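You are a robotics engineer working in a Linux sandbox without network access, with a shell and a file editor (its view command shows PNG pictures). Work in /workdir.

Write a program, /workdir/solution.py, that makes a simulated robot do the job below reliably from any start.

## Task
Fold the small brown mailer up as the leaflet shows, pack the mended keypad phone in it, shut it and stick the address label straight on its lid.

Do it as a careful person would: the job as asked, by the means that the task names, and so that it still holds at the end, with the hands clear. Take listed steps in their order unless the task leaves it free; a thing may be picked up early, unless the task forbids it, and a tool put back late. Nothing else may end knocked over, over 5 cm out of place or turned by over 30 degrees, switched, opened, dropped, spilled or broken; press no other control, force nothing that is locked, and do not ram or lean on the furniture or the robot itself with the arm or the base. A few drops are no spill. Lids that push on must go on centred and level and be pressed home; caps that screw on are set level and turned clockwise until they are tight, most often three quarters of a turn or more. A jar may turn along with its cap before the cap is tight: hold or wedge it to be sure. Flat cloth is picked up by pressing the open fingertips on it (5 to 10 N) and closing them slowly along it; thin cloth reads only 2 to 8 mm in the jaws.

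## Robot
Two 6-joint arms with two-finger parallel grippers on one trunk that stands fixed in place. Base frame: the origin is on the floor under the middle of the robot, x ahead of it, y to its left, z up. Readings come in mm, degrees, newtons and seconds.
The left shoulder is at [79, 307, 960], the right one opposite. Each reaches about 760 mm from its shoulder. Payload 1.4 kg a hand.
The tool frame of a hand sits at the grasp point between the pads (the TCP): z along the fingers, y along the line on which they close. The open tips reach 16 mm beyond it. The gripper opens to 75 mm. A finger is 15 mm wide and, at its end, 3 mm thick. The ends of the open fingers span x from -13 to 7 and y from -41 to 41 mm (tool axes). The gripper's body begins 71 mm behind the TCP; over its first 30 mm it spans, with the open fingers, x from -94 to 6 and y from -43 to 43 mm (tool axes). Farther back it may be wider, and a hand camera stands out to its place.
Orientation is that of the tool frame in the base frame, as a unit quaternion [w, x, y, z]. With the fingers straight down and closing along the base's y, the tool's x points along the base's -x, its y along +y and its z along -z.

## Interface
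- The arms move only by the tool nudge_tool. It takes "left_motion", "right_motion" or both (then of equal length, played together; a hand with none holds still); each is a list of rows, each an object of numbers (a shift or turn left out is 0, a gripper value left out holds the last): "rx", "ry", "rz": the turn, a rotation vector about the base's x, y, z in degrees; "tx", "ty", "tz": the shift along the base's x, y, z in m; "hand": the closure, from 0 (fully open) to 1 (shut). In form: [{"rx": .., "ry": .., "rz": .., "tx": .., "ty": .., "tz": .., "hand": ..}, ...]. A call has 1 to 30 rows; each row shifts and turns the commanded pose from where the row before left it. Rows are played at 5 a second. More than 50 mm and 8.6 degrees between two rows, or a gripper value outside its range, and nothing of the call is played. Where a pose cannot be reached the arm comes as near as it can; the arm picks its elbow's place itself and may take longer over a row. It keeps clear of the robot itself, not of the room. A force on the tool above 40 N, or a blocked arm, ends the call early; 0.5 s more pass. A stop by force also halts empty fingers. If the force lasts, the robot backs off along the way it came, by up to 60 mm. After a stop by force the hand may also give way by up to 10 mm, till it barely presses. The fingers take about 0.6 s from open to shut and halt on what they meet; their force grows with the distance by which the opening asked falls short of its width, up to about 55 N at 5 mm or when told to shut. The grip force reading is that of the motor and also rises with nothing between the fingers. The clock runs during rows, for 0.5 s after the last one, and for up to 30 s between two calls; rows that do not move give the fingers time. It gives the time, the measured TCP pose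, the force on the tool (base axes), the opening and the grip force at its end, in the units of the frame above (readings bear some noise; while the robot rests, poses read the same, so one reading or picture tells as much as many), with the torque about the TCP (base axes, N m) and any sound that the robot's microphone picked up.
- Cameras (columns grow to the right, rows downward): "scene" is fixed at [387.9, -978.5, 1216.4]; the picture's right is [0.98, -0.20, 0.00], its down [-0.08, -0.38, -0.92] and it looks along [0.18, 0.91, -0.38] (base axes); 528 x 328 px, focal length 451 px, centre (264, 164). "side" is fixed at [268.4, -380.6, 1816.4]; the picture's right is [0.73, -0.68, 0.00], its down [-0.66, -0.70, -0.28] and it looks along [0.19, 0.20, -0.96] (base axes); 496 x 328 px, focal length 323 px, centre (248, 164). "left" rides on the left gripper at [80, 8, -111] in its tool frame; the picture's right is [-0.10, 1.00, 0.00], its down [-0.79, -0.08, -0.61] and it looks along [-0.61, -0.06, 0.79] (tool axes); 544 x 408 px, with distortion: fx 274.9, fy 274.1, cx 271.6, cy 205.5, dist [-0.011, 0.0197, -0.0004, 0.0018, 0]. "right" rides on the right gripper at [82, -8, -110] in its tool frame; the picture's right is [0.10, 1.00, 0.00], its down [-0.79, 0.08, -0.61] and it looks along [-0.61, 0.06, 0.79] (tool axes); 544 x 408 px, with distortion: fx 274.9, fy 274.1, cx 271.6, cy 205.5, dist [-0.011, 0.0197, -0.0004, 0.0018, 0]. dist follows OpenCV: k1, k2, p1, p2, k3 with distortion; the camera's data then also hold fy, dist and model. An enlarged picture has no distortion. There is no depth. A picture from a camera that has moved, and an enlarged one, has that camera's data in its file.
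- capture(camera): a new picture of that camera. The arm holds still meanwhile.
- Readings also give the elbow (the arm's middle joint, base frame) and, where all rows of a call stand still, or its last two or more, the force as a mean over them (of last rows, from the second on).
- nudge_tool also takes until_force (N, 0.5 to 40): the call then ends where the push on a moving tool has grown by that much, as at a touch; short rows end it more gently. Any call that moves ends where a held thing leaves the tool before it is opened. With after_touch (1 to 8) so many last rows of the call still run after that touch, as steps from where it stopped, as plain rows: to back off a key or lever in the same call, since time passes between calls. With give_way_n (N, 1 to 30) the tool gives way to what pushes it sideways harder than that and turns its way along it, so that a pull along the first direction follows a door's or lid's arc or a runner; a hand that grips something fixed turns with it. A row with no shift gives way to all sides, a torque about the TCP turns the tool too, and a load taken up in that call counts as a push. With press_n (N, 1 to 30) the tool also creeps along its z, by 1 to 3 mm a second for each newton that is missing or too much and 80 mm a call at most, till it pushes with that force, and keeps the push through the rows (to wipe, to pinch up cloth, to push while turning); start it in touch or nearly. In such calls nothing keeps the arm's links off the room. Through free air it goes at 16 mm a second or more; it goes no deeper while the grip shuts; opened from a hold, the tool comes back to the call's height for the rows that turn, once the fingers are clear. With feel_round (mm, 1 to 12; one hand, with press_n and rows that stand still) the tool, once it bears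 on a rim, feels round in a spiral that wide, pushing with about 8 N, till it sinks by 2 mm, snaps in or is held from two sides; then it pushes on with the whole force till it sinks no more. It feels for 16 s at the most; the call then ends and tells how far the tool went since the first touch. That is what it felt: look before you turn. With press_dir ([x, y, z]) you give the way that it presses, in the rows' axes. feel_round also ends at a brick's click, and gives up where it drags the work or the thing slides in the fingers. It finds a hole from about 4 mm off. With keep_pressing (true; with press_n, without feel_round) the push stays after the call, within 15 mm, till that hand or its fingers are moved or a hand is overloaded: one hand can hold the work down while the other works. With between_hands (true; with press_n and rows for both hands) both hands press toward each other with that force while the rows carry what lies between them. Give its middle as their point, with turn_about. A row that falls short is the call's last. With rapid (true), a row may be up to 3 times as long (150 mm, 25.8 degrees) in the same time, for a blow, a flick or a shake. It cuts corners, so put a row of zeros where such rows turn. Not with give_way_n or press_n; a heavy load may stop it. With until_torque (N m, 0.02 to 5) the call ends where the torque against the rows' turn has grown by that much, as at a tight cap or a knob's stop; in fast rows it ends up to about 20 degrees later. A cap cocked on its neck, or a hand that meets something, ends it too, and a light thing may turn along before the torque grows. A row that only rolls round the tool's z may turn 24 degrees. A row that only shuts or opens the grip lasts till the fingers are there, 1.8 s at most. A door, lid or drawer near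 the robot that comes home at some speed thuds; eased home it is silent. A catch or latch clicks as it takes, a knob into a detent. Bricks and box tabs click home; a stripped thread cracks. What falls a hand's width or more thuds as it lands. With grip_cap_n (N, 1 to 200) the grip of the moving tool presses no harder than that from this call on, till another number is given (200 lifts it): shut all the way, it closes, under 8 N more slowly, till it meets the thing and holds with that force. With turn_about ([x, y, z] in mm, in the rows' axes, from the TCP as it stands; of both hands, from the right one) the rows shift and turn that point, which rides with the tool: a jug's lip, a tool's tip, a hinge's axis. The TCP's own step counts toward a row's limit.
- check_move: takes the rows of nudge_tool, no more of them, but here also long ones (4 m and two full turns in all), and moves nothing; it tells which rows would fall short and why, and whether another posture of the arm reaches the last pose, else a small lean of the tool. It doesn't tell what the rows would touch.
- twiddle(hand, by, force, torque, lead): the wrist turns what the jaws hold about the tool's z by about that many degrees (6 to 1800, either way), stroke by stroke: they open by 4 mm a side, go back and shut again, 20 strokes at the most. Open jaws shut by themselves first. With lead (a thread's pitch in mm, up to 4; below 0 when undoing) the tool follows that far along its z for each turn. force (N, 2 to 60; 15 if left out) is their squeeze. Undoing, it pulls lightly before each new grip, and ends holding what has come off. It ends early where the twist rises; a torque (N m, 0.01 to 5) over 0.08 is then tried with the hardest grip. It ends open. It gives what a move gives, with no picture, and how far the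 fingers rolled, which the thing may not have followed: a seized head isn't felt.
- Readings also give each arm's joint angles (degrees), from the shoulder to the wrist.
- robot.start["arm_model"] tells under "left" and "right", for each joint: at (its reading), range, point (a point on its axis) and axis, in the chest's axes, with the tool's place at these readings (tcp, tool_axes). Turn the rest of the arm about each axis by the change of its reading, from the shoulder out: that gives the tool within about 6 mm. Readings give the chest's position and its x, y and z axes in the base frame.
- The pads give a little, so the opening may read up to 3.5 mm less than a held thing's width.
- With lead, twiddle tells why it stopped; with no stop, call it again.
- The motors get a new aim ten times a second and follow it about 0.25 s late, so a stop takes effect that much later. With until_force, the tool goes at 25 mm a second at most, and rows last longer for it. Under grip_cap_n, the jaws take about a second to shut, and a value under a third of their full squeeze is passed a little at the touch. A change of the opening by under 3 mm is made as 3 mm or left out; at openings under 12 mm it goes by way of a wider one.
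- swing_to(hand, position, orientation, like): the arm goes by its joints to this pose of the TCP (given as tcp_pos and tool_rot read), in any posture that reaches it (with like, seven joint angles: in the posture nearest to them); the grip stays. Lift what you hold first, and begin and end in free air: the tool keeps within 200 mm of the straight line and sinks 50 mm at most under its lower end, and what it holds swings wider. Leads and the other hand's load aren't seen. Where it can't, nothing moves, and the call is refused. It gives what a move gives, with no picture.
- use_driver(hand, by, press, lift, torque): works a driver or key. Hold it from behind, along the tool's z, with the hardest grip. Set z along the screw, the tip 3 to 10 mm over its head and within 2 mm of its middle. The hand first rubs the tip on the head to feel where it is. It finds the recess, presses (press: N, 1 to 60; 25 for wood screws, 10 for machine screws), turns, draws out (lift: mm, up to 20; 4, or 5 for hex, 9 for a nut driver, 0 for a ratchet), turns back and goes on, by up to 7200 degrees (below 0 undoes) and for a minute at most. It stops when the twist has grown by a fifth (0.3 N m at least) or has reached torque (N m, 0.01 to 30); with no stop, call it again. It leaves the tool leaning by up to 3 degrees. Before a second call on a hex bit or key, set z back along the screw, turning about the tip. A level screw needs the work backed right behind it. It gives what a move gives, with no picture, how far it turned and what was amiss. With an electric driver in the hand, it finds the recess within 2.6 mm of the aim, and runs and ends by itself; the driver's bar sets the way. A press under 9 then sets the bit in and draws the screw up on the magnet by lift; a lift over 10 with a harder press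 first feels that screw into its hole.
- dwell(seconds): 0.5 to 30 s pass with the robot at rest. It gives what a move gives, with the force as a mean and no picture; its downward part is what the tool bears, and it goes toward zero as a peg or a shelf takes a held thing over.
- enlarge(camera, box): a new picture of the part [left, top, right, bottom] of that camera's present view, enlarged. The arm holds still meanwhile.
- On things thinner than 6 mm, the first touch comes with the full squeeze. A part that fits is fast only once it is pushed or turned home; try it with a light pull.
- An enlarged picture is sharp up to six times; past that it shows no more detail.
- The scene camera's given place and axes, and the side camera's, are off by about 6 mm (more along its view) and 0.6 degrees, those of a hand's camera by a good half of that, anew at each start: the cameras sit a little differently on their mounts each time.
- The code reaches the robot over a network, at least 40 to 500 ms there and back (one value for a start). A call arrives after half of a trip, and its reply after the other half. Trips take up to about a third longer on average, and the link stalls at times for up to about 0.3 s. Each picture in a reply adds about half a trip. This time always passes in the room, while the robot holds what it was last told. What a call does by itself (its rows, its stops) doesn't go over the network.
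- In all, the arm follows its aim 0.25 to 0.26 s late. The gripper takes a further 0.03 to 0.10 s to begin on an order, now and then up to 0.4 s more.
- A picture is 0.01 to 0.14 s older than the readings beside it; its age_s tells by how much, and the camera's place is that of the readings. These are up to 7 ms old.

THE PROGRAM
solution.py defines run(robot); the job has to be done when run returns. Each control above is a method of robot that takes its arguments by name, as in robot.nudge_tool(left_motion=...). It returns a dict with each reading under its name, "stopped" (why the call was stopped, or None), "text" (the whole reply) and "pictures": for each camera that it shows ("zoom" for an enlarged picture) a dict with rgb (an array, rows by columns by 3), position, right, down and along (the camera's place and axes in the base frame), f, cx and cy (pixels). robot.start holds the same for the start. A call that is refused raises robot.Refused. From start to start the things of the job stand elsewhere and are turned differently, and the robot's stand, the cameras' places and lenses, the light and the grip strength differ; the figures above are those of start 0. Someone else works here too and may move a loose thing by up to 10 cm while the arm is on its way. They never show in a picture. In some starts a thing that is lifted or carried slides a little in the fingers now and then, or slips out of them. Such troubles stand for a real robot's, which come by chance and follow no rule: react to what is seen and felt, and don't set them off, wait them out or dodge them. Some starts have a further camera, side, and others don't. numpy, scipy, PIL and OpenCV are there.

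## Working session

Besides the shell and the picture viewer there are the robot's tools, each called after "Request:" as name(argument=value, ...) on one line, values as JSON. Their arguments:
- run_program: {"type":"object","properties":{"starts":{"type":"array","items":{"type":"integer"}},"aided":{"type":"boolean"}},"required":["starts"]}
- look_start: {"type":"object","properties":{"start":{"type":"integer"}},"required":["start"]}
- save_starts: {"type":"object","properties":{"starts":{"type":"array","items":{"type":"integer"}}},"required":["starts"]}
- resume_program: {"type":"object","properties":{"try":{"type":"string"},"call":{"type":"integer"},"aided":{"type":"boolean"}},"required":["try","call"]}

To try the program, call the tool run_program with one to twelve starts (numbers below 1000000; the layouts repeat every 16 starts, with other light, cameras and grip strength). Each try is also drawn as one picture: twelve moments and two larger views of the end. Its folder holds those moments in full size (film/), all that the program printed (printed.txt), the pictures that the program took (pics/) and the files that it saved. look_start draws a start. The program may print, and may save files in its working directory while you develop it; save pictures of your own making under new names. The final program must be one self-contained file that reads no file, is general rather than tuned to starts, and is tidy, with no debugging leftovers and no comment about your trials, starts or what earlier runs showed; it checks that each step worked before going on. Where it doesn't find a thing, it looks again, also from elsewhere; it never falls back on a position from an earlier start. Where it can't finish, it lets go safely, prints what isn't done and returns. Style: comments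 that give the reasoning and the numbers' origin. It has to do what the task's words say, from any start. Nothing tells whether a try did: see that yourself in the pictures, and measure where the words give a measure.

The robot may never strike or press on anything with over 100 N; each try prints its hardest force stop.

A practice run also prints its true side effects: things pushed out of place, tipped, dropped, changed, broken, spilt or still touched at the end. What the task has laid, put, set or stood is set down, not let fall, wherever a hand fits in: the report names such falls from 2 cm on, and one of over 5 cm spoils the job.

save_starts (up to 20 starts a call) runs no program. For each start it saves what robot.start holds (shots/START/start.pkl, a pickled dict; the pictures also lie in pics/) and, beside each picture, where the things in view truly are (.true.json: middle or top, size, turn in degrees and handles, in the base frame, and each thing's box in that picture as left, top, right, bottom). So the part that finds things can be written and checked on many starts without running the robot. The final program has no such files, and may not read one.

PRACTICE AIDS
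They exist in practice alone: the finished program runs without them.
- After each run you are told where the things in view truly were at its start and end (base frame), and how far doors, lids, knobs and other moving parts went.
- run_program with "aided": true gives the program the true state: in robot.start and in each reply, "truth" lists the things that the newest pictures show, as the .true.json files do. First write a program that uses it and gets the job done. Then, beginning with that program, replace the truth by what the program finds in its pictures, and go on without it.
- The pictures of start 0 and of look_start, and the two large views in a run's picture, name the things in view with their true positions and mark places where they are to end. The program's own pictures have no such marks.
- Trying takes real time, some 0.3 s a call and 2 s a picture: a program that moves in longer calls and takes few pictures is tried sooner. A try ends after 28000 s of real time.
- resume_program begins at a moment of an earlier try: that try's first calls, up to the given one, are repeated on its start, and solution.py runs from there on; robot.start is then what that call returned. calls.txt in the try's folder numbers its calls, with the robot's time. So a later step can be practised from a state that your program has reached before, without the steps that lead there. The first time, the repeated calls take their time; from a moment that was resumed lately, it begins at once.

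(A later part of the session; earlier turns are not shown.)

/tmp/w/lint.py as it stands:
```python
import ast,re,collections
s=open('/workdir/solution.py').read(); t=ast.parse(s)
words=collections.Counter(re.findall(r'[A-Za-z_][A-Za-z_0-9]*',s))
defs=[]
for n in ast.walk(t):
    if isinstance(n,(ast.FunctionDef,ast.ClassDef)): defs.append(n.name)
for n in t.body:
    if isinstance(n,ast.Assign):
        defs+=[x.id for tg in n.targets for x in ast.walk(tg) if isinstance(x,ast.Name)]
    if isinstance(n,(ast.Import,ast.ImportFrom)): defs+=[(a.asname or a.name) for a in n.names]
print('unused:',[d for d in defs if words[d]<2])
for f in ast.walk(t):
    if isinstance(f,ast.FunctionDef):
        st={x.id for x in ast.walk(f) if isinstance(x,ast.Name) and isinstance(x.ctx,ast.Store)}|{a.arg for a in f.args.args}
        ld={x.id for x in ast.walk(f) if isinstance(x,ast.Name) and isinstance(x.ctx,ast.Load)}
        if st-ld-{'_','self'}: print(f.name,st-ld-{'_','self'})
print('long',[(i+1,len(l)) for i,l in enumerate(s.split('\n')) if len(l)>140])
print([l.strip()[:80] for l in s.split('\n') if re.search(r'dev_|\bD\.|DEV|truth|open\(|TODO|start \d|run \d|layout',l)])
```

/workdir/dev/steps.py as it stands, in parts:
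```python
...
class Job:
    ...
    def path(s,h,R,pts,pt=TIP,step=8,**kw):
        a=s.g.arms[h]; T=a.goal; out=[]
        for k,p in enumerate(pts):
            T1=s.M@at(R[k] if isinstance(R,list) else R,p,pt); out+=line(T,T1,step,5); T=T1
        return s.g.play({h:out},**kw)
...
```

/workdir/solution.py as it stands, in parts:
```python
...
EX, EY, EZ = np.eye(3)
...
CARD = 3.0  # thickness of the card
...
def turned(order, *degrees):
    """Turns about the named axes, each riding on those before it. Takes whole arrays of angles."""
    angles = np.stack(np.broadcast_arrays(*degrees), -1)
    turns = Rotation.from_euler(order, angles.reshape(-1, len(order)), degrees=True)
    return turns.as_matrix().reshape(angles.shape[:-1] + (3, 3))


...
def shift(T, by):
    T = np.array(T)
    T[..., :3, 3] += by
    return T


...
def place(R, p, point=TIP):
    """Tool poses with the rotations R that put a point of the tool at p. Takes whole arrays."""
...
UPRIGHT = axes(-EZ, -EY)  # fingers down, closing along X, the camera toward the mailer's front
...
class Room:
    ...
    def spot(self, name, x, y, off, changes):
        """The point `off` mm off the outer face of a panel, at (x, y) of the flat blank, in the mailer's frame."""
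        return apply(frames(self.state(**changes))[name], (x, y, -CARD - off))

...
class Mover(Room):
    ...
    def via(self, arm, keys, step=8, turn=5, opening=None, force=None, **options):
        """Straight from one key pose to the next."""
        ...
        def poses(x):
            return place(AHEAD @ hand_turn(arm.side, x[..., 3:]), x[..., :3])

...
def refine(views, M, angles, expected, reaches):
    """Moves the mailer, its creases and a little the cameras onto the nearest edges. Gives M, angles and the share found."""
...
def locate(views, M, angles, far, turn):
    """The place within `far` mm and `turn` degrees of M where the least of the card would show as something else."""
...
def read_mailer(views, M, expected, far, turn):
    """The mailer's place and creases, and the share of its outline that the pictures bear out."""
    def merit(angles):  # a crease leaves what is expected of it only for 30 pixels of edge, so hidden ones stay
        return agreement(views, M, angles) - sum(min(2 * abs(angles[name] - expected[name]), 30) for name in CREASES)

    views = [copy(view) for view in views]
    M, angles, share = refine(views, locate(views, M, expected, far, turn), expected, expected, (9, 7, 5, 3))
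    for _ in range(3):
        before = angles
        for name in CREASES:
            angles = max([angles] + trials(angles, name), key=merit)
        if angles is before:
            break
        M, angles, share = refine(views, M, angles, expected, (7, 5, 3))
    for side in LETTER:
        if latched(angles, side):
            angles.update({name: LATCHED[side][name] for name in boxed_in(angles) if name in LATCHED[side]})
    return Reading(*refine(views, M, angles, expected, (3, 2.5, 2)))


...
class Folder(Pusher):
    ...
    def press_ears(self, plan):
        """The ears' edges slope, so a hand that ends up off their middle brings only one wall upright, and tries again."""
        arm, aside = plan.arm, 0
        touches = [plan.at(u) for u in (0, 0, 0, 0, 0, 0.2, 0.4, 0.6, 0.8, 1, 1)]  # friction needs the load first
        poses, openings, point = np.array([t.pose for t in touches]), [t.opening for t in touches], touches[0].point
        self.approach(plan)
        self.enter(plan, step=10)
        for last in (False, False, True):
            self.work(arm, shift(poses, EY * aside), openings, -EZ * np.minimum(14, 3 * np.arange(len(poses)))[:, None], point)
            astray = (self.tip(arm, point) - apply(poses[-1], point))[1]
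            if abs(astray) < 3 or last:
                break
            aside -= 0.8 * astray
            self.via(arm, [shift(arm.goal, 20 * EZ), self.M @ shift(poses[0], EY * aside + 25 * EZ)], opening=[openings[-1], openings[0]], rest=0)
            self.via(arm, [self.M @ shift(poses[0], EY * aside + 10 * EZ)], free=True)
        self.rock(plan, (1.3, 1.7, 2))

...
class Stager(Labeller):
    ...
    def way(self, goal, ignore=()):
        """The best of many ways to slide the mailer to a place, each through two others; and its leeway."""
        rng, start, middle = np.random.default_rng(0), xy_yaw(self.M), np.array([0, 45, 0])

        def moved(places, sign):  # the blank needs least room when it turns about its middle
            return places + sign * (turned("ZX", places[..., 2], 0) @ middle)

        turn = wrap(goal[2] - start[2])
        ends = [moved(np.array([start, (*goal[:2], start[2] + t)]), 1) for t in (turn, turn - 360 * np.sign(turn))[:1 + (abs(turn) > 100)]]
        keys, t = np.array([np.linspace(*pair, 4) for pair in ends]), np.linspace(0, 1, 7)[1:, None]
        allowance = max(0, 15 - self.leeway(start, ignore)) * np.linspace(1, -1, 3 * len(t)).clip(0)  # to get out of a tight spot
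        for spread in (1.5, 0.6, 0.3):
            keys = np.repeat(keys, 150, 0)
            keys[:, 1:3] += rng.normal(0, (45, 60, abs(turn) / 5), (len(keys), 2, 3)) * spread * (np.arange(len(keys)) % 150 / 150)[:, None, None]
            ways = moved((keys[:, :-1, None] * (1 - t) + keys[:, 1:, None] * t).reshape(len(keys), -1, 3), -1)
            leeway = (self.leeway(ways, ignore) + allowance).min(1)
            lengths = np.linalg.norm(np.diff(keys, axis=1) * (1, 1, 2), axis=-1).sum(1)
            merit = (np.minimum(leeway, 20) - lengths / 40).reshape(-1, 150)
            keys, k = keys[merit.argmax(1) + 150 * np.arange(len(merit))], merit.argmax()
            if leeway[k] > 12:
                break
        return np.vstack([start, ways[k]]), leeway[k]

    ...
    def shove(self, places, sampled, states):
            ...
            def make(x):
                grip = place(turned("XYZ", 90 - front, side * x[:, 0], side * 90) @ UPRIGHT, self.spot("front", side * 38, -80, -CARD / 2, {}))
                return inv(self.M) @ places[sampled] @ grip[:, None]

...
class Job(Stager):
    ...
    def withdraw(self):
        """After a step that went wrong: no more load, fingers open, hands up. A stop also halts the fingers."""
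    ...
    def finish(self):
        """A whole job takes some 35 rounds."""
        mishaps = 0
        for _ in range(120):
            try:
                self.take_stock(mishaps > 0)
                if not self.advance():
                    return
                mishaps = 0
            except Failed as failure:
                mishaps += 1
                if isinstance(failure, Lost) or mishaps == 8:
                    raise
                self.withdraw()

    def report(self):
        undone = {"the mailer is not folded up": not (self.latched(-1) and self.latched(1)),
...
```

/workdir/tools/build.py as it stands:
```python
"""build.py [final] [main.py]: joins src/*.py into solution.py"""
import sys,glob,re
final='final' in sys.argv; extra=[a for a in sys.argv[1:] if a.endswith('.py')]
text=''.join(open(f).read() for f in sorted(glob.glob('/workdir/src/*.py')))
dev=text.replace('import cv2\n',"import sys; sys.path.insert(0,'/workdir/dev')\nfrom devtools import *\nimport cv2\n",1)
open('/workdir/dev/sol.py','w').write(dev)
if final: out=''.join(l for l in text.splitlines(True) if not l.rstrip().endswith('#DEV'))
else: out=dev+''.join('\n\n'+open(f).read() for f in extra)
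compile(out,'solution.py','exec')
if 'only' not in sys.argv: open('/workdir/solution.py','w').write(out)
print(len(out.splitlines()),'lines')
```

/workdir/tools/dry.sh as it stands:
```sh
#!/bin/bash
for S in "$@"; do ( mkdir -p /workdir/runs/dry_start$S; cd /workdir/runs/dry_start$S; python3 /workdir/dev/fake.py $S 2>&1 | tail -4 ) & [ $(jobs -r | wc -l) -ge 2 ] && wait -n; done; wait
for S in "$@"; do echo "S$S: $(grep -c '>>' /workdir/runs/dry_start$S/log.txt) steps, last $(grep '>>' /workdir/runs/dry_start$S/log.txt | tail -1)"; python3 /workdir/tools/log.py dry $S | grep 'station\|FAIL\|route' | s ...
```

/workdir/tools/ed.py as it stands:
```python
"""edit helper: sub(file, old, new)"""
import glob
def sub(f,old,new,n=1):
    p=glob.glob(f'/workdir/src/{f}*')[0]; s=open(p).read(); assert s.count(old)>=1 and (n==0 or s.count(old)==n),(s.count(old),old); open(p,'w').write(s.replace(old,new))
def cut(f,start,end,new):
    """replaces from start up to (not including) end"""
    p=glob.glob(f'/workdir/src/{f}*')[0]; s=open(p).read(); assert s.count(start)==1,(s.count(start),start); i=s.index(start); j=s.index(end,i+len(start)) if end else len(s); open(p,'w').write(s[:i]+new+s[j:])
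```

```bash
cd /workdir; sed -n '1791p;2244p;2296p' solution.py; python3 - <<'EOF'
import sys; sys.path.insert(0,'/workdir/tools')
from ed import *
sub('60','M, angles, share = refine(views, locate(views, M, expected, far, turn), expected, expected, (9, 7, 5, 3))','M, angles, _ = refine(views, locate(views, M, expected, far, turn), expected, expected, (9, 7, 5, 3))')
sub('60','M, angles, share = refine(views, M, angles, expected, (7, 5, 3))','M, angles, _ = refine(views, M, angles, expected, (7, 5, 3))')
sub('80','''            self.via(arm, [shift(arm.goal, 20 * EZ), self.M @ shift(poses[0], EY * aside + 25 * EZ)], opening=[openings[-1], openings[0]], rest=0)
''','''            self.via(arm, [shift(arm.goal, 20 * EZ), self.M @ shift(poses[0], EY * aside + 25 * EZ)],
                     opening=[openings[-1], openings[0]], rest=0)
''')
sub('88','''            keys[:, 1:3] += rng.normal(0, (45, 60, abs(turn) / 5), (len(keys), 2, 3)) * spread * (np.arange(len(keys)) % 150 / 150)[:, None, None]
''','''            scatter = spread * (np.arange(len(keys)) % 150 / 150)[:, None, None]
            keys[:, 1:3] += rng.normal(0, (45, 60, abs(turn) / 5), (len(keys), 2, 3)) * scatter
''')
sub('88','''                grip = place(turned("XYZ", 90 - front, side * x[:, 0], side * 90) @ UPRIGHT, self.spot("front", side * 38, -80, -CARD / 2, {}))
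''','''                turn = turned("XYZ", 90 - front, side * x[:, 0], side * 90) @ UPRIGHT
                grip = place(turn, self.spot("front", side * 38, -80, -CARD / 2, {}))
''')
sub('90','''                    raise
                self.withdraw()
''','''                    raise
                print(f"Looking again: {str(failure).partition(' (the readings')[0]}")
                self.withdraw()
''')
EOF
python3 tools/build.py only; N=2 tools/dry.sh 5; python3 tools/build.py final; python3 /tmp/w/lint.py; cp solution.py /tmp/final_v2.py
```

```text
            self.via(arm, [shift(arm.goal, 20 * EZ), self.M @ shift(poses[0], EY * aside + 25 * EZ)], opening=[openings[-1], openings[0]], rest=0)
            keys[:, 1:3] += rng.normal(0, (45, 60, abs(turn) / 5), (len(keys), 2, 3)) * spread * (np.arange(len(keys)) % 150 / 150)[:, None, None]
                grip = place(turned("XYZ", 90 - front, side * x[:, 0], side * 90) @ UPRIGHT, self.spot("front", side * 38, -80, -CARD / 2, {}))
2648 lines
Done.
S5: 26 steps, last >> stick_label @0
pinch Lin: station [496 -34 -54] inf -> (0.0, ([410, 10, -88])) 1; move phone [321 250 60]; phone lies [0 0 0]; (496 -34 -54.) 
pinch Lin: station [496 -34 -54] inf -> (0.0, ([410, 10, -88])) 1; no place for the phone -4 0; way 20; (410 10 -88.) 
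2574 lines
unused: ['run']
long []
[]
```

Request:
run_program(starts=[1605,1608,1611,1613,1614,1615,1603,1607,1612,1602])

```text
start 1605: the program ran to its end; ended at 280 s after 148 calls; force stops 0; side effects: none; picture: runs/084_start1605/film.png
truly, at the start (base frame, mm): small brown mailer middle [496.0, -34.0, 741.0], turned -54.0 degrees; mended keypad phone middle [360.0, 221.0, 748.0], turned 146.0 degrees; small brown mailer inside top [500.0, -32.0, 743.0], turned -54.0 degrees; address label middle [480.0, -381.0, 815.0], turned -72.0 degrees; small brown mailer front wall middle [434.0, -80.0, 741.0], turned to 0.0 degrees (shut 90.0, open 0.0); small brown mailer right front ear middle [501.0, -171.0, 741.0], turned to -0.0 degrees (shut 90.0, open 0.0); small brown mailer left front ear middle [368.0, 12.0, 741.0], turned to -0.0 degrees (shut 90.0, open 0.0); label feeder middle [516.0, -370.0, 777.0], turned -72.0 degrees; small brown mailer right outer wall middle [566.0, -129.0, 741.0], turned to 0.0 degrees (shut 90.0, open 0.0); small brown mailer right wall top middle [582.0, -151.0, 741.0], turned to 0.0 degrees (shut 90.0, open 0.0); small brown mailer right inner wall middle [598.0, -172.0, 741.0], turned to 0.0 degrees (shut 90.0, open 0.0); small brown mailer left outer wall middle [427.0, 61.0, 741.0], turned to 0.0 degrees (shut 90.0, open 0.0); small brown mailer left wall top middle [411.0, 83.0, 741.0], turned to 0.0 degrees (shut 90.0, open 0.0); small brown mailer back wall middle [559.0, 12.0, 741.0], turned to -0.0 degrees (shut 90.0, open 0.0); small brown mailer left inner wall middle [395.0, 104.0, 741.0], turned to 0.0 degrees (shut 90.0, open 0.0); small brown mailer right back ear middle [625.0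, -80.0, 741.0], turned to 0.0 degrees (shut 90.0, open 0.0)
truly, at the end (base frame, mm): small brown mailer middle [496.0, -34.0, 741.0], turned -54.0 degrees; mended keypad phone middle [360.0, 221.0, 748.0], turned 146.0 degrees; small brown mailer inside top [500.0, -32.0, 743.0], turned -54.0 degrees; address label middle [480.0, -381.0, 815.0], turned -72.0 degrees; small brown mailer front wall middle [434.0, -80.0, 741.0], turned to 0.0 degrees (shut 90.0, open 0.0); small brown mailer left front ear middle [368.0, 12.0, 741.0], turned to -0.0 degrees (shut 90.0, open 0.0); small brown mailer right front ear middle [501.0, -171.0, 741.0], turned to -0.0 degrees (shut 90.0, open 0.0); small brown mailer left outer wall middle [427.0, 61.0, 741.0], turned to 0.0 degrees (shut 90.0, open 0.0); small brown mailer left wall top middle [411.0, 83.0, 741.0], turned to 0.0 degrees (shut 90.0, open 0.0); small brown mailer left inner wall middle [395.0, 104.0, 741.0], turned to 0.0 degrees (shut 90.0, open 0.0); small brown mailer right outer wall middle [566.0, -129.0, 741.0], turned to 0.0 degrees (shut 90.0, open 0.0); small brown mailer right wall top middle [582.0, -151.0, 741.0], turned to 0.0 degrees (shut 90.0, open 0.0); label feeder middle [516.0, -370.0, 777.0], turned -72.0 degrees; small brown mailer left back ear middle [491.0, 103.0, 741.0], turned to 0.0 degrees (shut 90.0, open 0.0); small brown mailer back wall middle [559.0, 12.0, 741.0], turned to -0.0 degrees (shut 90.0, open 0.0); small brown mailer right inner wall middle [598.0, -172.0, 741.0], turned to 0.0 degrees (shut 90.0, open 0.0)
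truly, parts that move: small brown mailer front wall turns from 90 (shut) to 0 (open) degrees: 0 at the start, 0 to 0 on the way, 0 at the end; small brown mailer right front ear turns from 90 (shut) to 0 (open) degrees: -0 at the start, -0 to -0 on the way, -0 at the end; small brown mailer left front ear turns from 90 (shut) to 0 (open) degrees: -0 at the start, -0 to -0 on the way, -0 at the end; small brown mailer right outer wall turns from 90 (shut) to 0 (open) degrees: 0 at the start, 0 to 0 on the way, 0 at the end; small brown mailer right wall top turns from 90 (shut) to 0 (open) degrees: 0 at the start, 0 to 0 on the way, 0 at the end; small brown mailer right inner wall turns from 90 (shut) to 0 (open) degrees: 0 at the start, 0 to 0 on the way, 0 at the end; small brown mailer left outer wall turns from 90 (shut) to 0 (open) degrees: 0 at the start, 0 to 0 on the way, 0 at the end; small brown mailer left wall top turns from 90 (shut) to 0 (open) degrees: 0 at the start, 0 to 0 on the way, 0 at the end
Giving up: the arms could not be calibrated on the flat mailer
Not done: the mailer is not folded up, the phone is not packed, the lid is not shut, the label is not on the lid

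start 1608: the program ran to its end; ended at 1643 s after 750 calls; force stops 0; side effects: none; picture: runs/084_start1608/film.png
truly, at the start (base frame, mm): small brown mailer middle [485.0, 104.0, 741.0], turned -99.0 degrees; mended keypad phone middle [435.0, 325.0, 748.0], turned -157.0 degrees; small brown mailer inside top [489.0, 103.0, 743.0], turned -99.0 degrees; address label middle [470.0, -283.0, 815.0], turned -109.0 degrees; label feeder middle [506.0, -295.0, 777.0], turned -109.0 degrees; small brown mailer left front ear middle [427.0, 228.0, 741.0], turned to -0.0 degrees (shut 90.0, open 0.0); small brown mailer left inner wall middle [511.0, 274.0, 741.0], turned to 0.0 degrees (shut 90.0, open 0.0); small brown mailer left wall top middle [507.0, 247.0, 741.0], turned to 0.0 degrees (shut 90.0, open 0.0); small brown mailer left outer wall middle [503.0, 220.0, 741.0], turned to 0.0 degrees (shut 90.0, open 0.0)
truly, at the end (base frame, mm): small brown mailer middle [433.0, -2.0, 741.0], turned -89.0 degrees; mended keypad phone middle [429.0, 0.0, 751.0], turned 91.0 degrees; small brown mailer inside top [437.0, -2.0, 743.0], turned -89.0 degrees; address label middle [436.0, -18.0, 789.0], turned -89.0 degrees; label feeder middle [506.0, -295.0, 777.0], turned -109.0 degrees; small brown mailer left wall top middle [431.0, 88.0, 790.0], turned to 77.4 degrees (shut 90.0, open 0.0); small brown mailer right wall top middle [435.0, -92.0, 790.0], turned to 83.1 degrees (shut 90.0, open 0.0); small brown mailer left front ear middle [400.0, 88.0, 764.0], turned to 89.5 degrees (shut 90.0, open 0.0); small brown mailer right front ear middle [404.0, -93.0, 764.0], turned to 89.5 degrees (shut 90.0, open 0.0); small brown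 mailer left outer wall middle [431.0, 92.0, 766.0], turned to 89.6 degrees (shut 90.0, open 0.0); small brown mailer right outer wall middle [435.0, -95.0, 766.0], turned to 89.4 degrees (shut 90.0, open 0.0); small brown mailer left inner wall middle [431.0, 84.0, 767.0], turned to 101.5 degrees (shut 90.0, open 0.0); small brown mailer left lid wing middle [431.0, 80.0, 770.0], turned to 88.7 degrees (shut 90.0, open 0.0); small brown mailer right inner wall middle [435.0, -88.0, 767.0], turned to 96.0 degrees (shut 90.0, open 0.0); small brown mailer right lid wing middle [434.0, -84.0, 770.0], turned to 88.6 degrees (shut 90.0, open 0.0); small brown mailer left back ear middle [462.0, 89.0, 764.0], turned to 89.5 degrees (shut 90.0, open 0.0)
truly, parts that move: small brown mailer left front ear turns from 90 (shut) to 0 (open) degrees: -0 at the start, -10.9 to 150.4 on the way, 89.5 at the end; small brown mailer left inner wall turns from 90 (shut) to 0 (open) degrees: 0 at the start, 0 to 122.8 on the way, 101.5 at the end; small brown mailer left wall top turns from 90 (shut) to 0 (open) degrees: 0 at the start, 0 to 79.3 on the way, 77.4 at the end; small brown mailer left outer wall turns from 90 (shut) to 0 (open) degrees: 0 at the start, -0.1 to 91.1 on the way, 89.6 at the end; small brown mailer front wall turns from 90 (shut) to 0 (open) degrees: 0 at the start, 0 to 139.7 on the way, 89.3 at the end; small brown mailer right inner wall turns from 90 (shut) to 0 (open) degrees: 0 at the start, -0.1 to 110.8 on the way, 96 at the end; small brown mailer right front ear turns from 90 (shut) to 0 (open) degrees: -0 at the start, -10.9 to 150.5 on the way, 89.5 at the end; small brown mailer right wall top turns from 90 (shut) to 0 (open) degrees: 0 at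 the start, -1 to 94.2 on the way, 83.1 at the end
Looking again: the phone is not in the hand
Done.

start 1611: the program ran to its end; ended at 1417 s after 682 calls; force stops 1, the hardest at 40 N; side effects: none; picture: runs/084_start1611/film.png
truly, at the start (base frame, mm): small brown mailer middle [429.0, 67.0, 741.0], turned -172.0 degrees; mended keypad phone middle [463.0, 317.0, 748.0], turned 137.0 degrees; small brown mailer inside top [430.0, 63.0, 743.0], turned -172.0 degrees; address label middle [558.0, -243.0, 815.0], turned -70.0 degrees; small brown mailer right front ear middle [306.0, 127.0, 741.0], turned to -0.0 degrees (shut 90.0, open 0.0); small brown mailer front wall middle [419.0, 144.0, 741.0], turned to 0.0 degrees (shut 90.0, open 0.0); small brown mailer right outer wall middle [313.0, 51.0, 741.0], turned to -0.0 degrees (shut 90.0, open 0.0); small brown mailer right wall top middle [286.0, 47.0, 741.0], turned to -0.0 degrees (shut 90.0, open 0.0); small brown mailer right inner wall middle [259.0, 43.0, 741.0], turned to -0.0 degrees (shut 90.0, open 0.0); small brown mailer left front ear middle [531.0, 158.0, 741.0], turned to -0.0 degrees (shut 90.0, open 0.0); small brown mailer right back ear middle [327.0, -25.0, 741.0], turned to 0.0 degrees (shut 90.0, open 0.0); small brown mailer back wall middle [440.0, -11.0, 741.0], turned to -0.0 degrees (shut 90.0, open 0.0); small brown mailer left outer wall middle [545.0, 82.0, 741.0], turned to -0.0 degrees (shut 90.0, open 0.0); small brown mailer left wall top middle [573.0, 86.0, 741.0], turned to 0.0 degrees (shut 90.0, open 0.0); small brown mailer left inner wall middle [599.0, 90.0, 741.0], turned to 0.0 degrees (shut 90.0, open 0.0); small brown mailer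 left back ear middle [552.0, 6.0, 741.0], turned to 0.0 degrees (shut 90.0, open 0.0)
truly, at the end (base frame, mm): small brown mailer middle [414.0, 8.0, 741.0], turned -86.0 degrees; mended keypad phone middle [411.0, 9.0, 751.0], turned 93.0 degrees; small brown mailer inside top [418.0, 8.0, 743.0], turned -86.0 degrees; address label middle [418.0, -10.0, 789.0], turned -86.0 degrees; small brown mailer left wall top middle [407.0, 98.0, 790.0], turned to 78.2 degrees (shut 90.0, open 0.0); small brown mailer right wall top middle [420.0, -82.0, 790.0], turned to 81.2 degrees (shut 90.0, open 0.0); small brown mailer left front ear middle [376.0, 95.0, 764.0], turned to 89.5 degrees (shut 90.0, open 0.0); small brown mailer right front ear middle [389.0, -84.0, 764.0], turned to 89.5 degrees (shut 90.0, open 0.0); small brown mailer left outer wall middle [407.0, 101.0, 766.0], turned to 89.5 degrees (shut 90.0, open 0.0); small brown mailer right outer wall middle [420.0, -86.0, 766.0], turned to 89.5 degrees (shut 90.0, open 0.0); small brown mailer left inner wall middle [408.0, 94.0, 767.0], turned to 100.8 degrees (shut 90.0, open 0.0); small brown mailer left lid wing middle [408.0, 90.0, 770.0], turned to 88.7 degrees (shut 90.0, open 0.0); small brown mailer right inner wall middle [420.0, -79.0, 767.0], turned to 97.8 degrees (shut 90.0, open 0.0); small brown mailer right lid wing middle [419.0, -75.0, 770.0], turned to 88.7 degrees (shut 90.0, open 0.0); small brown mailer left back ear middle [437.0, 100.0, 764.0], turned to 89.5 degrees (shut 90.0, open 0.0); small brown mailer right back ear middle [450.0, -80.0, 764.0], turned to 89.5 degrees (shut 90.0, open 0.0)
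truly, parts that move: small brown mailer right front ear turns from 90 (shut) to 0 (open) degrees: -0 at the start, -6.1 to 144.5 on the way, 89.5 at the end; small brown mailer front wall turns from 90 (shut) to 0 (open) degrees: 0 at the start, 0 to 137.5 on the way, 89.3 at the end; small brown mailer right outer wall turns from 90 (shut) to 0 (open) degrees: -0 at the start, -0.3 to 90.8 on the way, 89.5 at the end; small brown mailer right wall top turns from 90 (shut) to 0 (open) degrees: -0 at the start, -0.1 to 99.1 on the way, 81.2 at the end; small brown mailer right inner wall turns from 90 (shut) to 0 (open) degrees: -0 at the start, -0 to 104.1 on the way, 97.8 at the end; small brown mailer left front ear turns from 90 (shut) to 0 (open) degrees: -0 at the start, -6.1 to 150.7 on the way, 89.5 at the end; small brown mailer right back ear turns from 90 (shut) to 0 (open) degrees: 0 at the start, -1.9 to 141.5 on the way, 89.5 at the end; small brown mailer back wall turns from 90 (shut) to 0 (open) degrees: -0 at the start, -0 to 125.5 on the way, 91.3 at the end
Looking again: stopped in row 2 (right hand): the force on the tool passed its limit at 40 N
Done.

start 1613: the program ran to its end; ended at 1642 s after 760 calls; force stops 0; side effects: none; picture: runs/084_start1613/film.png
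truly, at the start (base frame, mm): small brown mailer middle [326.0, -14.0, 741.0], turned -102.0 degrees; mended keypad phone middle [455.0, 284.0, 748.0], turned 11.0 degrees; small brown mailer inside top [329.0, -15.0, 743.0], turned -102.0 degrees; address label middle [474.0, -252.0, 815.0], turned -106.0 degrees; small brown mailer right inner wall middle [290.0, -182.0, 741.0], turned to 0.0 degrees (shut 90.0, open 0.0); label feeder middle [510.0, -262.0, 777.0], turned -106.0 degrees; small brown mailer right wall top middle [296.0, -156.0, 741.0], turned to 0.0 degrees (shut 90.0, open 0.0); small brown mailer right outer wall middle [301.0, -129.0, 741.0], turned to 0.0 degrees (shut 90.0, open 0.0); small brown mailer right back ear middle [377.0, -141.0, 741.0], turned to 0.0 degrees (shut 90.0, open 0.0); small brown mailer right front ear middle [227.0, -109.0, 741.0], turned to -0.0 degrees (shut 90.0, open 0.0); small brown mailer left inner wall middle [361.0, 154.0, 741.0], turned to 0.0 degrees (shut 90.0, open 0.0); small brown mailer right lid wing middle [458.0, -143.0, 741.0], turned to 0.0 degrees (shut 90.0, open 0.0); small brown mailer left wall top middle [355.0, 128.0, 741.0], turned to 0.0 degrees (shut 90.0, open 0.0); small brown mailer left front ear middle [274.0, 113.0, 741.0], turned to -0.0 degrees (shut 90.0, open 0.0)
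truly, at the end (base frame, mm): small brown mailer middle [421.0, 64.0, 741.0], turned -82.0 degrees; mended keypad phone middle [421.0, 64.0, 751.0], turned -82.0 degrees; small brown mailer inside top [425.0, 65.0, 743.0], turned -82.0 degrees; address label middle [424.0, 45.0, 789.0], turned -83.0 degrees; label feeder middle [510.0, -262.0, 777.0], turned -106.0 degrees; small brown mailer left wall top middle [409.0, 154.0, 790.0], turned to 77.9 degrees (shut 90.0, open 0.0); small brown mailer left front ear middle [378.0, 149.0, 765.0], turned to 89.5 degrees (shut 90.0, open 0.0); small brown mailer left outer wall middle [408.0, 157.0, 766.0], turned to 89.5 degrees (shut 90.0, open 0.0); small brown mailer left inner wall middle [409.0, 150.0, 767.0], turned to 101.1 degrees (shut 90.0, open 0.0); small brown mailer left lid wing middle [410.0, 146.0, 770.0], turned to 88.7 degrees (shut 90.0, open 0.0); small brown mailer left back ear middle [439.0, 158.0, 764.0], turned to 89.5 degrees (shut 90.0, open 0.0); small brown mailer right wall top middle [434.0, -25.0, 790.0], turned to 80.4 degrees (shut 90.0, open 0.0); small brown mailer right front ear middle [403.0, -29.0, 765.0], turned to 89.5 degrees (shut 90.0, open 0.0); small brown mailer right outer wall middle [434.0, -28.0, 766.0], turned to 89.5 degrees (shut 90.0, open 0.0); small brown mailer right inner wall middle [433.0, -21.0, 767.0], turned to 98.6 degrees (shut 90.0, open 0.0); small brown mailer right lid wing middle [432.0, -17.0, 770.0], turned to 88.7 degrees (shut 90.0, open 0.0)
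truly, parts that move: small brown mailer right inner wall turns from 90 (shut) to 0 (open) degrees: 0 at the start, -0.1 to 106.4 on the way, 98.6 at the end; small brown mailer right wall top turns from 90 (shut) to 0 (open) degrees: 0 at the start, 0 to 98.5 on the way, 80.4 at the end; small brown mailer right outer wall turns from 90 (shut) to 0 (open) degrees: 0 at the start, -0.1 to 90.6 on the way, 89.5 at the end; small brown mailer right back ear turns from 90 (shut) to 0 (open) degrees: 0 at the start, 0 to 141.1 on the way, 89.5 at the end; small brown mailer right front ear turns from 90 (shut) to 0 (open) degrees: -0 at the start, -18.4 to 146.2 on the way, 89.5 at the end; small brown mailer left inner wall turns from 90 (shut) to 0 (open) degrees: 0 at the start, -0.1 to 126.3 on the way, 101.1 at the end; small brown mailer right lid wing turns from 90 (shut) to 0 (open) degrees: 0 at the start, 0 to 145.8 on the way, 88.7 at the end; small brown mailer left wall top turns from 90 (shut) to 0 (open) degrees: 0 at the start, 0 to 79.7 on the way, 77.9 at the end
Done.

start 1614: the program ran to its end; ended at 96 s after 56 calls; force stops 0; side effects: none; picture: runs/084_start1614/film.png
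truly, at the start (base frame, mm): small brown mailer middle [373.0, -74.0, 741.0], turned -81.0 degrees; mended keypad phone middle [382.0, 185.0, 748.0], turned -24.0 degrees; small brown mailer inside top [377.0, -73.0, 743.0], turned -81.0 degrees; address label middle [375.0, -426.0, 815.0], turned -77.0 degrees; small brown mailer left inner wall middle [345.0, 95.0, 741.0], turned to 0.0 degrees (shut 90.0, open 0.0); small brown mailer left wall top middle [350.0, 69.0, 741.0], turned to 0.0 degrees (shut 90.0, open 0.0); small brown mailer left outer wall middle [354.0, 42.0, 741.0], turned to -0.0 degrees (shut 90.0, open 0.0); small brown mailer left front ear middle [279.0, 25.0, 741.0], turned to -0.0 degrees (shut 90.0, open 0.0); small brown mailer left back ear middle [430.0, 50.0, 741.0], turned to 0.0 degrees (shut 90.0, open 0.0); small brown mailer right front ear middle [316.0, -198.0, 741.0], turned to -0.0 degrees (shut 90.0, open 0.0); small brown mailer front wall middle [297.0, -87.0, 741.0], turned to 0.0 degrees (shut 90.0, open 0.0); small brown mailer left lid wing middle [511.0, 49.0, 741.0], turned to 0.0 degrees (shut 90.0, open 0.0); small brown mailer back wall middle [451.0, -61.0, 741.0], turned to -0.0 degrees (shut 90.0, open 0.0); small brown mailer right outer wall middle [393.0, -190.0, 741.0], turned to -0.0 degrees (shut 90.0, open 0.0); small brown mailer right wall top middle [397.0, -217.0, 741.0], turned to 0.0 degrees (shut 90.0, open 0.0); small brown mailer right inner wall middle [402.0, -243.0, 741.0], turned to 0.0 degrees (shut 90.0, open 0.0)
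truly, at the end (base frame, mm): small brown mailer middle [373.0, -74.0, 741.0], turned -81.0 degrees; mended keypad phone middle [382.0, 185.0, 748.0], turned -24.0 degrees; small brown mailer inside top [377.0, -73.0, 743.0], turned -81.0 degrees; address label middle [375.0, -426.0, 815.0], turned -77.0 degrees; small brown mailer left inner wall middle [345.0, 95.0, 741.0], turned to 0.0 degrees (shut 90.0, open 0.0); small brown mailer left wall top middle [350.0, 69.0, 741.0], turned to 0.0 degrees (shut 90.0, open 0.0); small brown mailer front wall middle [297.0, -87.0, 741.0], turned to 0.0 degrees (shut 90.0, open 0.0); small brown mailer right front ear middle [316.0, -198.0, 741.0], turned to -0.0 degrees (shut 90.0, open 0.0); small brown mailer right outer wall middle [393.0, -190.0, 741.0], turned to -0.0 degrees (shut 90.0, open 0.0); small brown mailer left outer wall middle [354.0, 42.0, 741.0], turned to -0.0 degrees (shut 90.0, open 0.0); small brown mailer right wall top middle [397.0, -217.0, 741.0], turned to 0.0 degrees (shut 90.0, open 0.0); small brown mailer left front ear middle [279.0, 25.0, 741.0], turned to -0.0 degrees (shut 90.0, open 0.0); small brown mailer left back ear middle [430.0, 50.0, 741.0], turned to 0.0 degrees (shut 90.0, open 0.0); small brown mailer right inner wall middle [402.0, -243.0, 741.0], turned to 0.0 degrees (shut 90.0, open 0.0); small brown mailer back wall middle [451.0, -61.0, 741.0], turned to -0.0 degrees (shut 90.0, open 0.0); small brown mailer right back ear middle [468.0, -173.0, 741.0], turned to 0.0 degrees (shut 90.0, open 0.0)
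truly, parts that move: small brown mailer left inner wall turns from 90 (shut) to 0 (open) degrees: 0 at the start, 0 to 0 on the way, 0 at the end; small brown mailer left wall top turns from 90 (shut) to 0 (open) degrees: 0 at the start, 0 to 0 on the way, 0 at the end; small brown mailer left outer wall turns from 90 (shut) to 0 (open) degrees: -0 at the start, -0 to -0 on the way, -0 at the end; small brown mailer left front ear turns from 90 (shut) to 0 (open) degrees: -0 at the start, -0 to -0 on the way, -0 at the end; small brown mailer left back ear turns from 90 (shut) to 0 (open) degrees: 0 at the start, 0 to 0 on the way, 0 at the end; small brown mailer right front ear turns from 90 (shut) to 0 (open) degrees: -0 at the start, -0 to -0 on the way, -0 at the end; small brown mailer front wall turns from 90 (shut) to 0 (open) degrees: 0 at the start, 0 to 0 on the way, 0 at the end; small brown mailer left lid wing turns from 90 (shut) to 0 (open) degrees: 0 at the start, 0 to 0 on the way, 0 at the end
Giving up: the label is not to be seen
Not done: the mailer is not folded up, the phone is not packed, the lid is not shut, the label is not on the lid

start 1615: the program ran to its end; ended at 1480 s after 660 calls; force stops 0; side effects: none; picture: runs/084_start1615/film.png
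truly, at the start (base frame, mm): small brown mailer middle [423.0, 125.0, 741.0], turned -49.0 degrees; mended keypad phone middle [395.0, 320.0, 748.0], turned 30.0 degrees; small brown mailer inside top [426.0, 127.0, 743.0], turned -49.0 degrees; address label middle [458.0, -235.0, 815.0], turned -91.0 degrees; small brown mailer left back ear middle [405.0, 260.0, 741.0], turned to 0.0 degrees (shut 90.0, open 0.0); small brown mailer left inner wall middle [309.0, 253.0, 741.0], turned to 0.0 degrees (shut 90.0, open 0.0); small brown mailer left wall top middle [327.0, 233.0, 741.0], turned to 0.0 degrees (shut 90.0, open 0.0); small brown mailer left outer wall middle [345.0, 213.0, 741.0], turned to -0.0 degrees (shut 90.0, open 0.0); small brown mailer left lid wing middle [474.0, 302.0, 741.0], turned to 0.0 degrees (shut 90.0, open 0.0); small brown mailer left front ear middle [290.0, 159.0, 741.0], turned to -0.0 degrees (shut 90.0, open 0.0); small brown mailer back wall middle [481.0, 176.0, 741.0], turned to -0.0 degrees (shut 90.0, open 0.0); small brown mailer lid middle [538.0, 227.0, 741.0], turned to -0.0 degrees (shut 90.0, open 0.0); small brown mailer front wall middle [364.0, 73.0, 741.0], turned to 0.0 degrees (shut 90.0, open 0.0); label feeder middle [496.0, -236.0, 777.0], turned -91.0 degrees; small brown mailer tuck flap middle [593.0, 275.0, 741.0], turned to 0.0 degrees (shut 90.0, open 0.0); small brown mailer right back ear middle [555.0, 91.0, 741.0], turned to 0.0 degrees (shut 90.0, open 0.0)
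truly, at the end (base frame, mm): small brown mailer middle [416.0, 64.0, 741.0], turned -79.0 degrees; mended keypad phone middle [415.0, 62.0, 751.0], turned -79.0 degrees; small brown mailer inside top [420.0, 65.0, 743.0], turned -79.0 degrees; address label middle [458.0, -235.0, 815.0], turned -91.0 degrees; small brown mailer left wall top middle [399.0, 153.0, 790.0], turned to 77.5 degrees (shut 90.0, open 0.0); small brown mailer lid middle [417.0, 64.0, 787.0], turned to 91.2 degrees (shut 90.0, open 0.0); small brown mailer left front ear middle [368.0, 147.0, 765.0], turned to 89.5 degrees (shut 90.0, open 0.0); small brown mailer left lid wing middle [400.0, 145.0, 770.0], turned to 88.7 degrees (shut 90.0, open 0.0); small brown mailer left inner wall middle [400.0, 149.0, 767.0], turned to 101.4 degrees (shut 90.0, open 0.0); small brown mailer left outer wall middle [398.0, 156.0, 766.0], turned to 89.6 degrees (shut 90.0, open 0.0); small brown mailer front wall middle [363.0, 54.0, 765.0], turned to 89.2 degrees (shut 90.0, open 0.0); small brown mailer tuck flap middle [366.0, 54.0, 764.0], turned to 88.3 degrees (shut 90.0, open 0.0); small brown mailer right wall top middle [434.0, -24.0, 790.0], turned to 87.6 degrees (shut 90.0, open 0.0); small brown mailer left back ear middle [429.0, 158.0, 764.0], turned to 89.5 degrees (shut 90.0, open 0.0); small brown mailer right front ear middle [403.0, -30.0, 765.0], turned to 89.4 degrees (shut 90.0, open 0.0); small brown mailer right lid wing middle [432.0, -17.0, 770.0], turned to 88.6 degrees (shut 90.0, open 0.0)
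truly, parts that move: small brown mailer left back ear turns from 90 (shut) to 0 (open) degrees: 0 at the start, 0 to 150.6 on the way, 89.5 at the end; small brown mailer left inner wall turns from 90 (shut) to 0 (open) degrees: 0 at the start, 0 to 128.4 on the way, 101.4 at the end; small brown mailer left wall top turns from 90 (shut) to 0 (open) degrees: 0 at the start, -0.1 to 79.4 on the way, 77.5 at the end; small brown mailer left outer wall turns from 90 (shut) to 0 (open) degrees: -0 at the start, -0.1 to 90.6 on the way, 89.6 at the end; small brown mailer left lid wing turns from 90 (shut) to 0 (open) degrees: 0 at the start, -6.3 to 145.4 on the way, 88.7 at the end; small brown mailer left front ear turns from 90 (shut) to 0 (open) degrees: -0 at the start, -12.8 to 145.1 on the way, 89.5 at the end; small brown mailer back wall turns from 90 (shut) to 0 (open) degrees: -0 at the start, -0.1 to 126.1 on the way, 91.3 at the end; small brown mailer lid turns from 90 (shut) to 0 (open) degrees: -0 at the start, -14 to 91.2 on the way, 91.2 at the end
Looking again: the label is not where it was
Looking again: the label is not where it was
Giving up: the label is not to be seen
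Not done: the label is not on the lid

start 1603: the program ran to its end; ended at 1511 s after 646 calls; force stops 0; side effects: none; picture: runs/084_start1603/film.png
truly, at the start (base frame, mm): small brown mailer middle [346.0, -104.0, 741.0], turned 108.0 degrees; mended keypad phone middle [341.0, 186.0, 748.0], turned 172.0 degrees; small brown mailer inside top [343.0, -105.0, 743.0], turned 108.0 degrees; address label middle [389.0, -367.0, 815.0], turned -98.0 degrees; small brown mailer right inner wall middle [294.0, 60.0, 741.0], turned to 0.0 degrees (shut 90.0, open 0.0); small brown mailer right wall top middle [302.0, 34.0, 741.0], turned to 0.0 degrees (shut 90.0, open 0.0); small brown mailer right outer wall middle [310.0, 8.0, 741.0], turned to -0.0 degrees (shut 90.0, open 0.0); small brown mailer right back ear middle [239.0, -20.0, 741.0], turned to 0.0 degrees (shut 90.0, open 0.0); small brown mailer right front ear middle [385.0, 27.0, 741.0], turned to -0.0 degrees (shut 90.0, open 0.0); small brown mailer right lid wing middle [168.0, -57.0, 741.0], turned to 0.0 degrees (shut 90.0, open 0.0); small brown mailer back wall middle [272.0, -128.0, 741.0], turned to -0.0 degrees (shut 90.0, open 0.0); small brown mailer front wall middle [420.0, -80.0, 741.0], turned to 0.0 degrees (shut 90.0, open 0.0); label feeder middle [427.0, -372.0, 777.0], turned -98.0 degrees; small brown mailer lid middle [199.0, -151.0, 741.0], turned to -0.0 degrees (shut 90.0, open 0.0); small brown mailer tuck flap middle [130.0, -174.0, 741.0], turned to -0.0 degrees (shut 90.0, open 0.0); small brown mailer left back ear middle [308.0, -235.0, 741.0], turned to 0.0 degrees (shut 90.0, open 0.0)
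truly, at the end (base frame, mm): small brown mailer middle [405.0, 0.0, 741.0], turned -91.0 degrees; mended keypad phone middle [403.0, 5.0, 751.0], turned 90.0 degrees; small brown mailer inside top [409.0, 0.0, 743.0], turned -91.0 degrees; address label middle [405.0, -17.0, 789.0], turned -91.0 degrees; label feeder middle [427.0, -372.0, 777.0], turned -98.0 degrees; small brown mailer right wall top middle [404.0, -91.0, 790.0], turned to 80.6 degrees (shut 90.0, open 0.0); small brown mailer left wall top middle [406.0, 90.0, 790.0], turned to 77.4 degrees (shut 90.0, open 0.0); small brown mailer right front ear middle [373.0, -90.0, 764.0], turned to 89.5 degrees (shut 90.0, open 0.0); small brown mailer left front ear middle [375.0, 90.0, 764.0], turned to 89.5 degrees (shut 90.0, open 0.0); small brown mailer right outer wall middle [404.0, -94.0, 766.0], turned to 89.5 degrees (shut 90.0, open 0.0); small brown mailer left outer wall middle [406.0, 93.0, 766.0], turned to 89.6 degrees (shut 90.0, open 0.0); small brown mailer left inner wall middle [406.0, 86.0, 767.0], turned to 101.6 degrees (shut 90.0, open 0.0); small brown mailer right inner wall middle [404.0, -87.0, 767.0], turned to 98.4 degrees (shut 90.0, open 0.0); small brown mailer right lid wing middle [404.0, -83.0, 770.0], turned to 88.7 degrees (shut 90.0, open 0.0); small brown mailer left lid wing middle [406.0, 82.0, 770.0], turned to 88.7 degrees (shut 90.0, open 0.0); small brown mailer left back ear middle [436.0, 89.0, 764.0], turned to 89.5 degrees (shut 90.0, open 0.0)
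truly, parts that move: small brown mailer right inner wall turns from 90 (shut) to 0 (open) degrees: 0 at the start, 0 to 106.9 on the way, 98.4 at the end; small brown mailer right wall top turns from 90 (shut) to 0 (open) degrees: 0 at the start, -0.8 to 95.8 on the way, 80.6 at the end; small brown mailer right outer wall turns from 90 (shut) to 0 (open) degrees: -0 at the start, -0.1 to 90.8 on the way, 89.5 at the end; small brown mailer right back ear turns from 90 (shut) to 0 (open) degrees: 0 at the start, 0 to 147.1 on the way, 89.5 at the end; small brown mailer right front ear turns from 90 (shut) to 0 (open) degrees: -0 at the start, -6.4 to 146.1 on the way, 89.5 at the end; small brown mailer right lid wing turns from 90 (shut) to 0 (open) degrees: 0 at the start, 0 to 144.5 on the way, 88.7 at the end; small brown mailer back wall turns from 90 (shut) to 0 (open) degrees: -0 at the start, -0 to 130.1 on the way, 91.2 at the end; small brown mailer front wall turns from 90 (shut) to 0 (open) degrees: 0 at the start, -0.1 to 137.6 on the way, 89.3 at the end
Done.

start 1607: the program ran to its end; ended at 1836 s after 823 calls; force stops 1, the hardest at 40 N; side effects: post label is still touched; picture: runs/084_start1607/film.png
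truly, at the start (base frame, mm): small brown mailer middle [355.0, 56.0, 741.0], turned 58.0 degrees; mended keypad phone middle [546.0, 286.0, 748.0], turned -52.0 degrees; small brown mailer inside top [351.0, 58.0, 743.0], turned 58.0 degrees; address label middle [309.0, -272.0, 815.0], turned -115.0 degrees; small brown mailer left inner wall middle [263.0, -90.0, 741.0], turned to 0.0 degrees (shut 90.0, open 0.0); small brown mailer left wall top middle [277.0, -67.0, 741.0], turned to 0.0 degrees (shut 90.0, open 0.0); small brown mailer left outer wall middle [292.0, -44.0, 741.0], turned to 0.0 degrees (shut 90.0, open 0.0); small brown mailer left back ear middle [229.0, 1.0, 741.0], turned to 0.0 degrees (shut 90.0, open 0.0); small brown mailer left front ear middle [359.0, -81.0, 741.0], turned to -0.0 degrees (shut 90.0, open 0.0); small brown mailer left lid wing middle [170.0, 55.0, 741.0], turned to 0.0 degrees (shut 90.0, open 0.0); small brown mailer back wall middle [289.0, 97.0, 741.0], turned to -0.0 degrees (shut 90.0, open 0.0); label feeder middle [344.0, -288.0, 777.0], turned -115.0 degrees; small brown mailer front wall middle [420.0, 14.0, 741.0], turned to 0.0 degrees (shut 90.0, open 0.0); small brown mailer lid middle [224.0, 138.0, 741.0], turned to -0.0 degrees (shut 90.0, open 0.0); small brown mailer right lid wing middle [276.0, 223.0, 741.0], turned to 0.0 degrees (shut 90.0, open 0.0); small brown mailer tuck flap middle [163.0, 177.0, 741.0], turned to 0.0 degrees (shut 90.0, open 0.0)
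truly, at the end (base frame, mm): small brown mailer middle [403.0, 19.0, 741.0], turned -86.0 degrees; mended keypad phone middle [401.0, 19.0, 751.0], turned -86.0 degrees; small brown mailer inside top [407.0, 20.0, 743.0], turned -86.0 degrees; address label middle [334.0, -127.0, 954.0], turned -180.0 degrees; small brown mailer left wall top middle [397.0, 109.0, 790.0], turned to 77.6 degrees (shut 90.0, open 0.0); small brown mailer right wall top middle [410.0, -71.0, 790.0], turned to 80.4 degrees (shut 90.0, open 0.0); small brown mailer left front ear middle [366.0, 107.0, 765.0], turned to 89.5 degrees (shut 90.0, open 0.0); small brown mailer left lid wing middle [397.0, 102.0, 770.0], turned to 88.7 degrees (shut 90.0, open 0.0); small brown mailer left inner wall middle [397.0, 106.0, 767.0], turned to 101.4 degrees (shut 90.0, open 0.0); small brown mailer left outer wall middle [397.0, 113.0, 766.0], turned to 89.6 degrees (shut 90.0, open 0.0); small brown mailer right front ear middle [379.0, -73.0, 765.0], turned to 89.5 degrees (shut 90.0, open 0.0); small brown mailer right lid wing middle [409.0, -63.0, 770.0], turned to 88.7 degrees (shut 90.0, open 0.0); small brown mailer right outer wall middle [410.0, -74.0, 766.0], turned to 89.5 degrees (shut 90.0, open 0.0); small brown mailer lid middle [404.0, 20.0, 787.0], turned to 91.2 degrees (shut 90.0, open 0.0); small brown mailer right inner wall middle [410.0, -67.0, 767.0], turned to 98.6 degrees (shut 90.0, open 0.0); small brown mailer left back ear middle [427.0, 112.0, 764.0], turned to 89.5 degrees (shut 90.0, open 0.0)
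truly, parts that move: small brown mailer left inner wall turns from 90 (shut) to 0 (open) degrees: 0 at the start, 0 to 126.7 on the way, 101.4 at the end; small brown mailer left wall top turns from 90 (shut) to 0 (open) degrees: 0 at the start, -0.1 to 79.2 on the way, 77.6 at the end; small brown mailer left outer wall turns from 90 (shut) to 0 (open) degrees: 0 at the start, -0.1 to 90.6 on the way, 89.6 at the end; small brown mailer left back ear turns from 90 (shut) to 0 (open) degrees: 0 at the start, 0 to 142.3 on the way, 89.5 at the end; small brown mailer left front ear turns from 90 (shut) to 0 (open) degrees: -0 at the start, -14.8 to 150.8 on the way, 89.5 at the end; small brown mailer left lid wing turns from 90 (shut) to 0 (open) degrees: 0 at the start, -5.5 to 145.5 on the way, 88.7 at the end; small brown mailer back wall turns from 90 (shut) to 0 (open) degrees: -0 at the start, -0 to 127.4 on the way, 91.4 at the end; small brown mailer front wall turns from 90 (shut) to 0 (open) degrees: 0 at the start, -0.1 to 141.6 on the way, 89.1 at the end
Looking again: the phone is not in the hand
Giving up: the label is not to be seen
Not done: the label is not on the lid

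start 1612: the program ran to its end; ended at 1201 s after 542 calls; force stops 0; side effects: none; picture: runs/084_start1612/film.png
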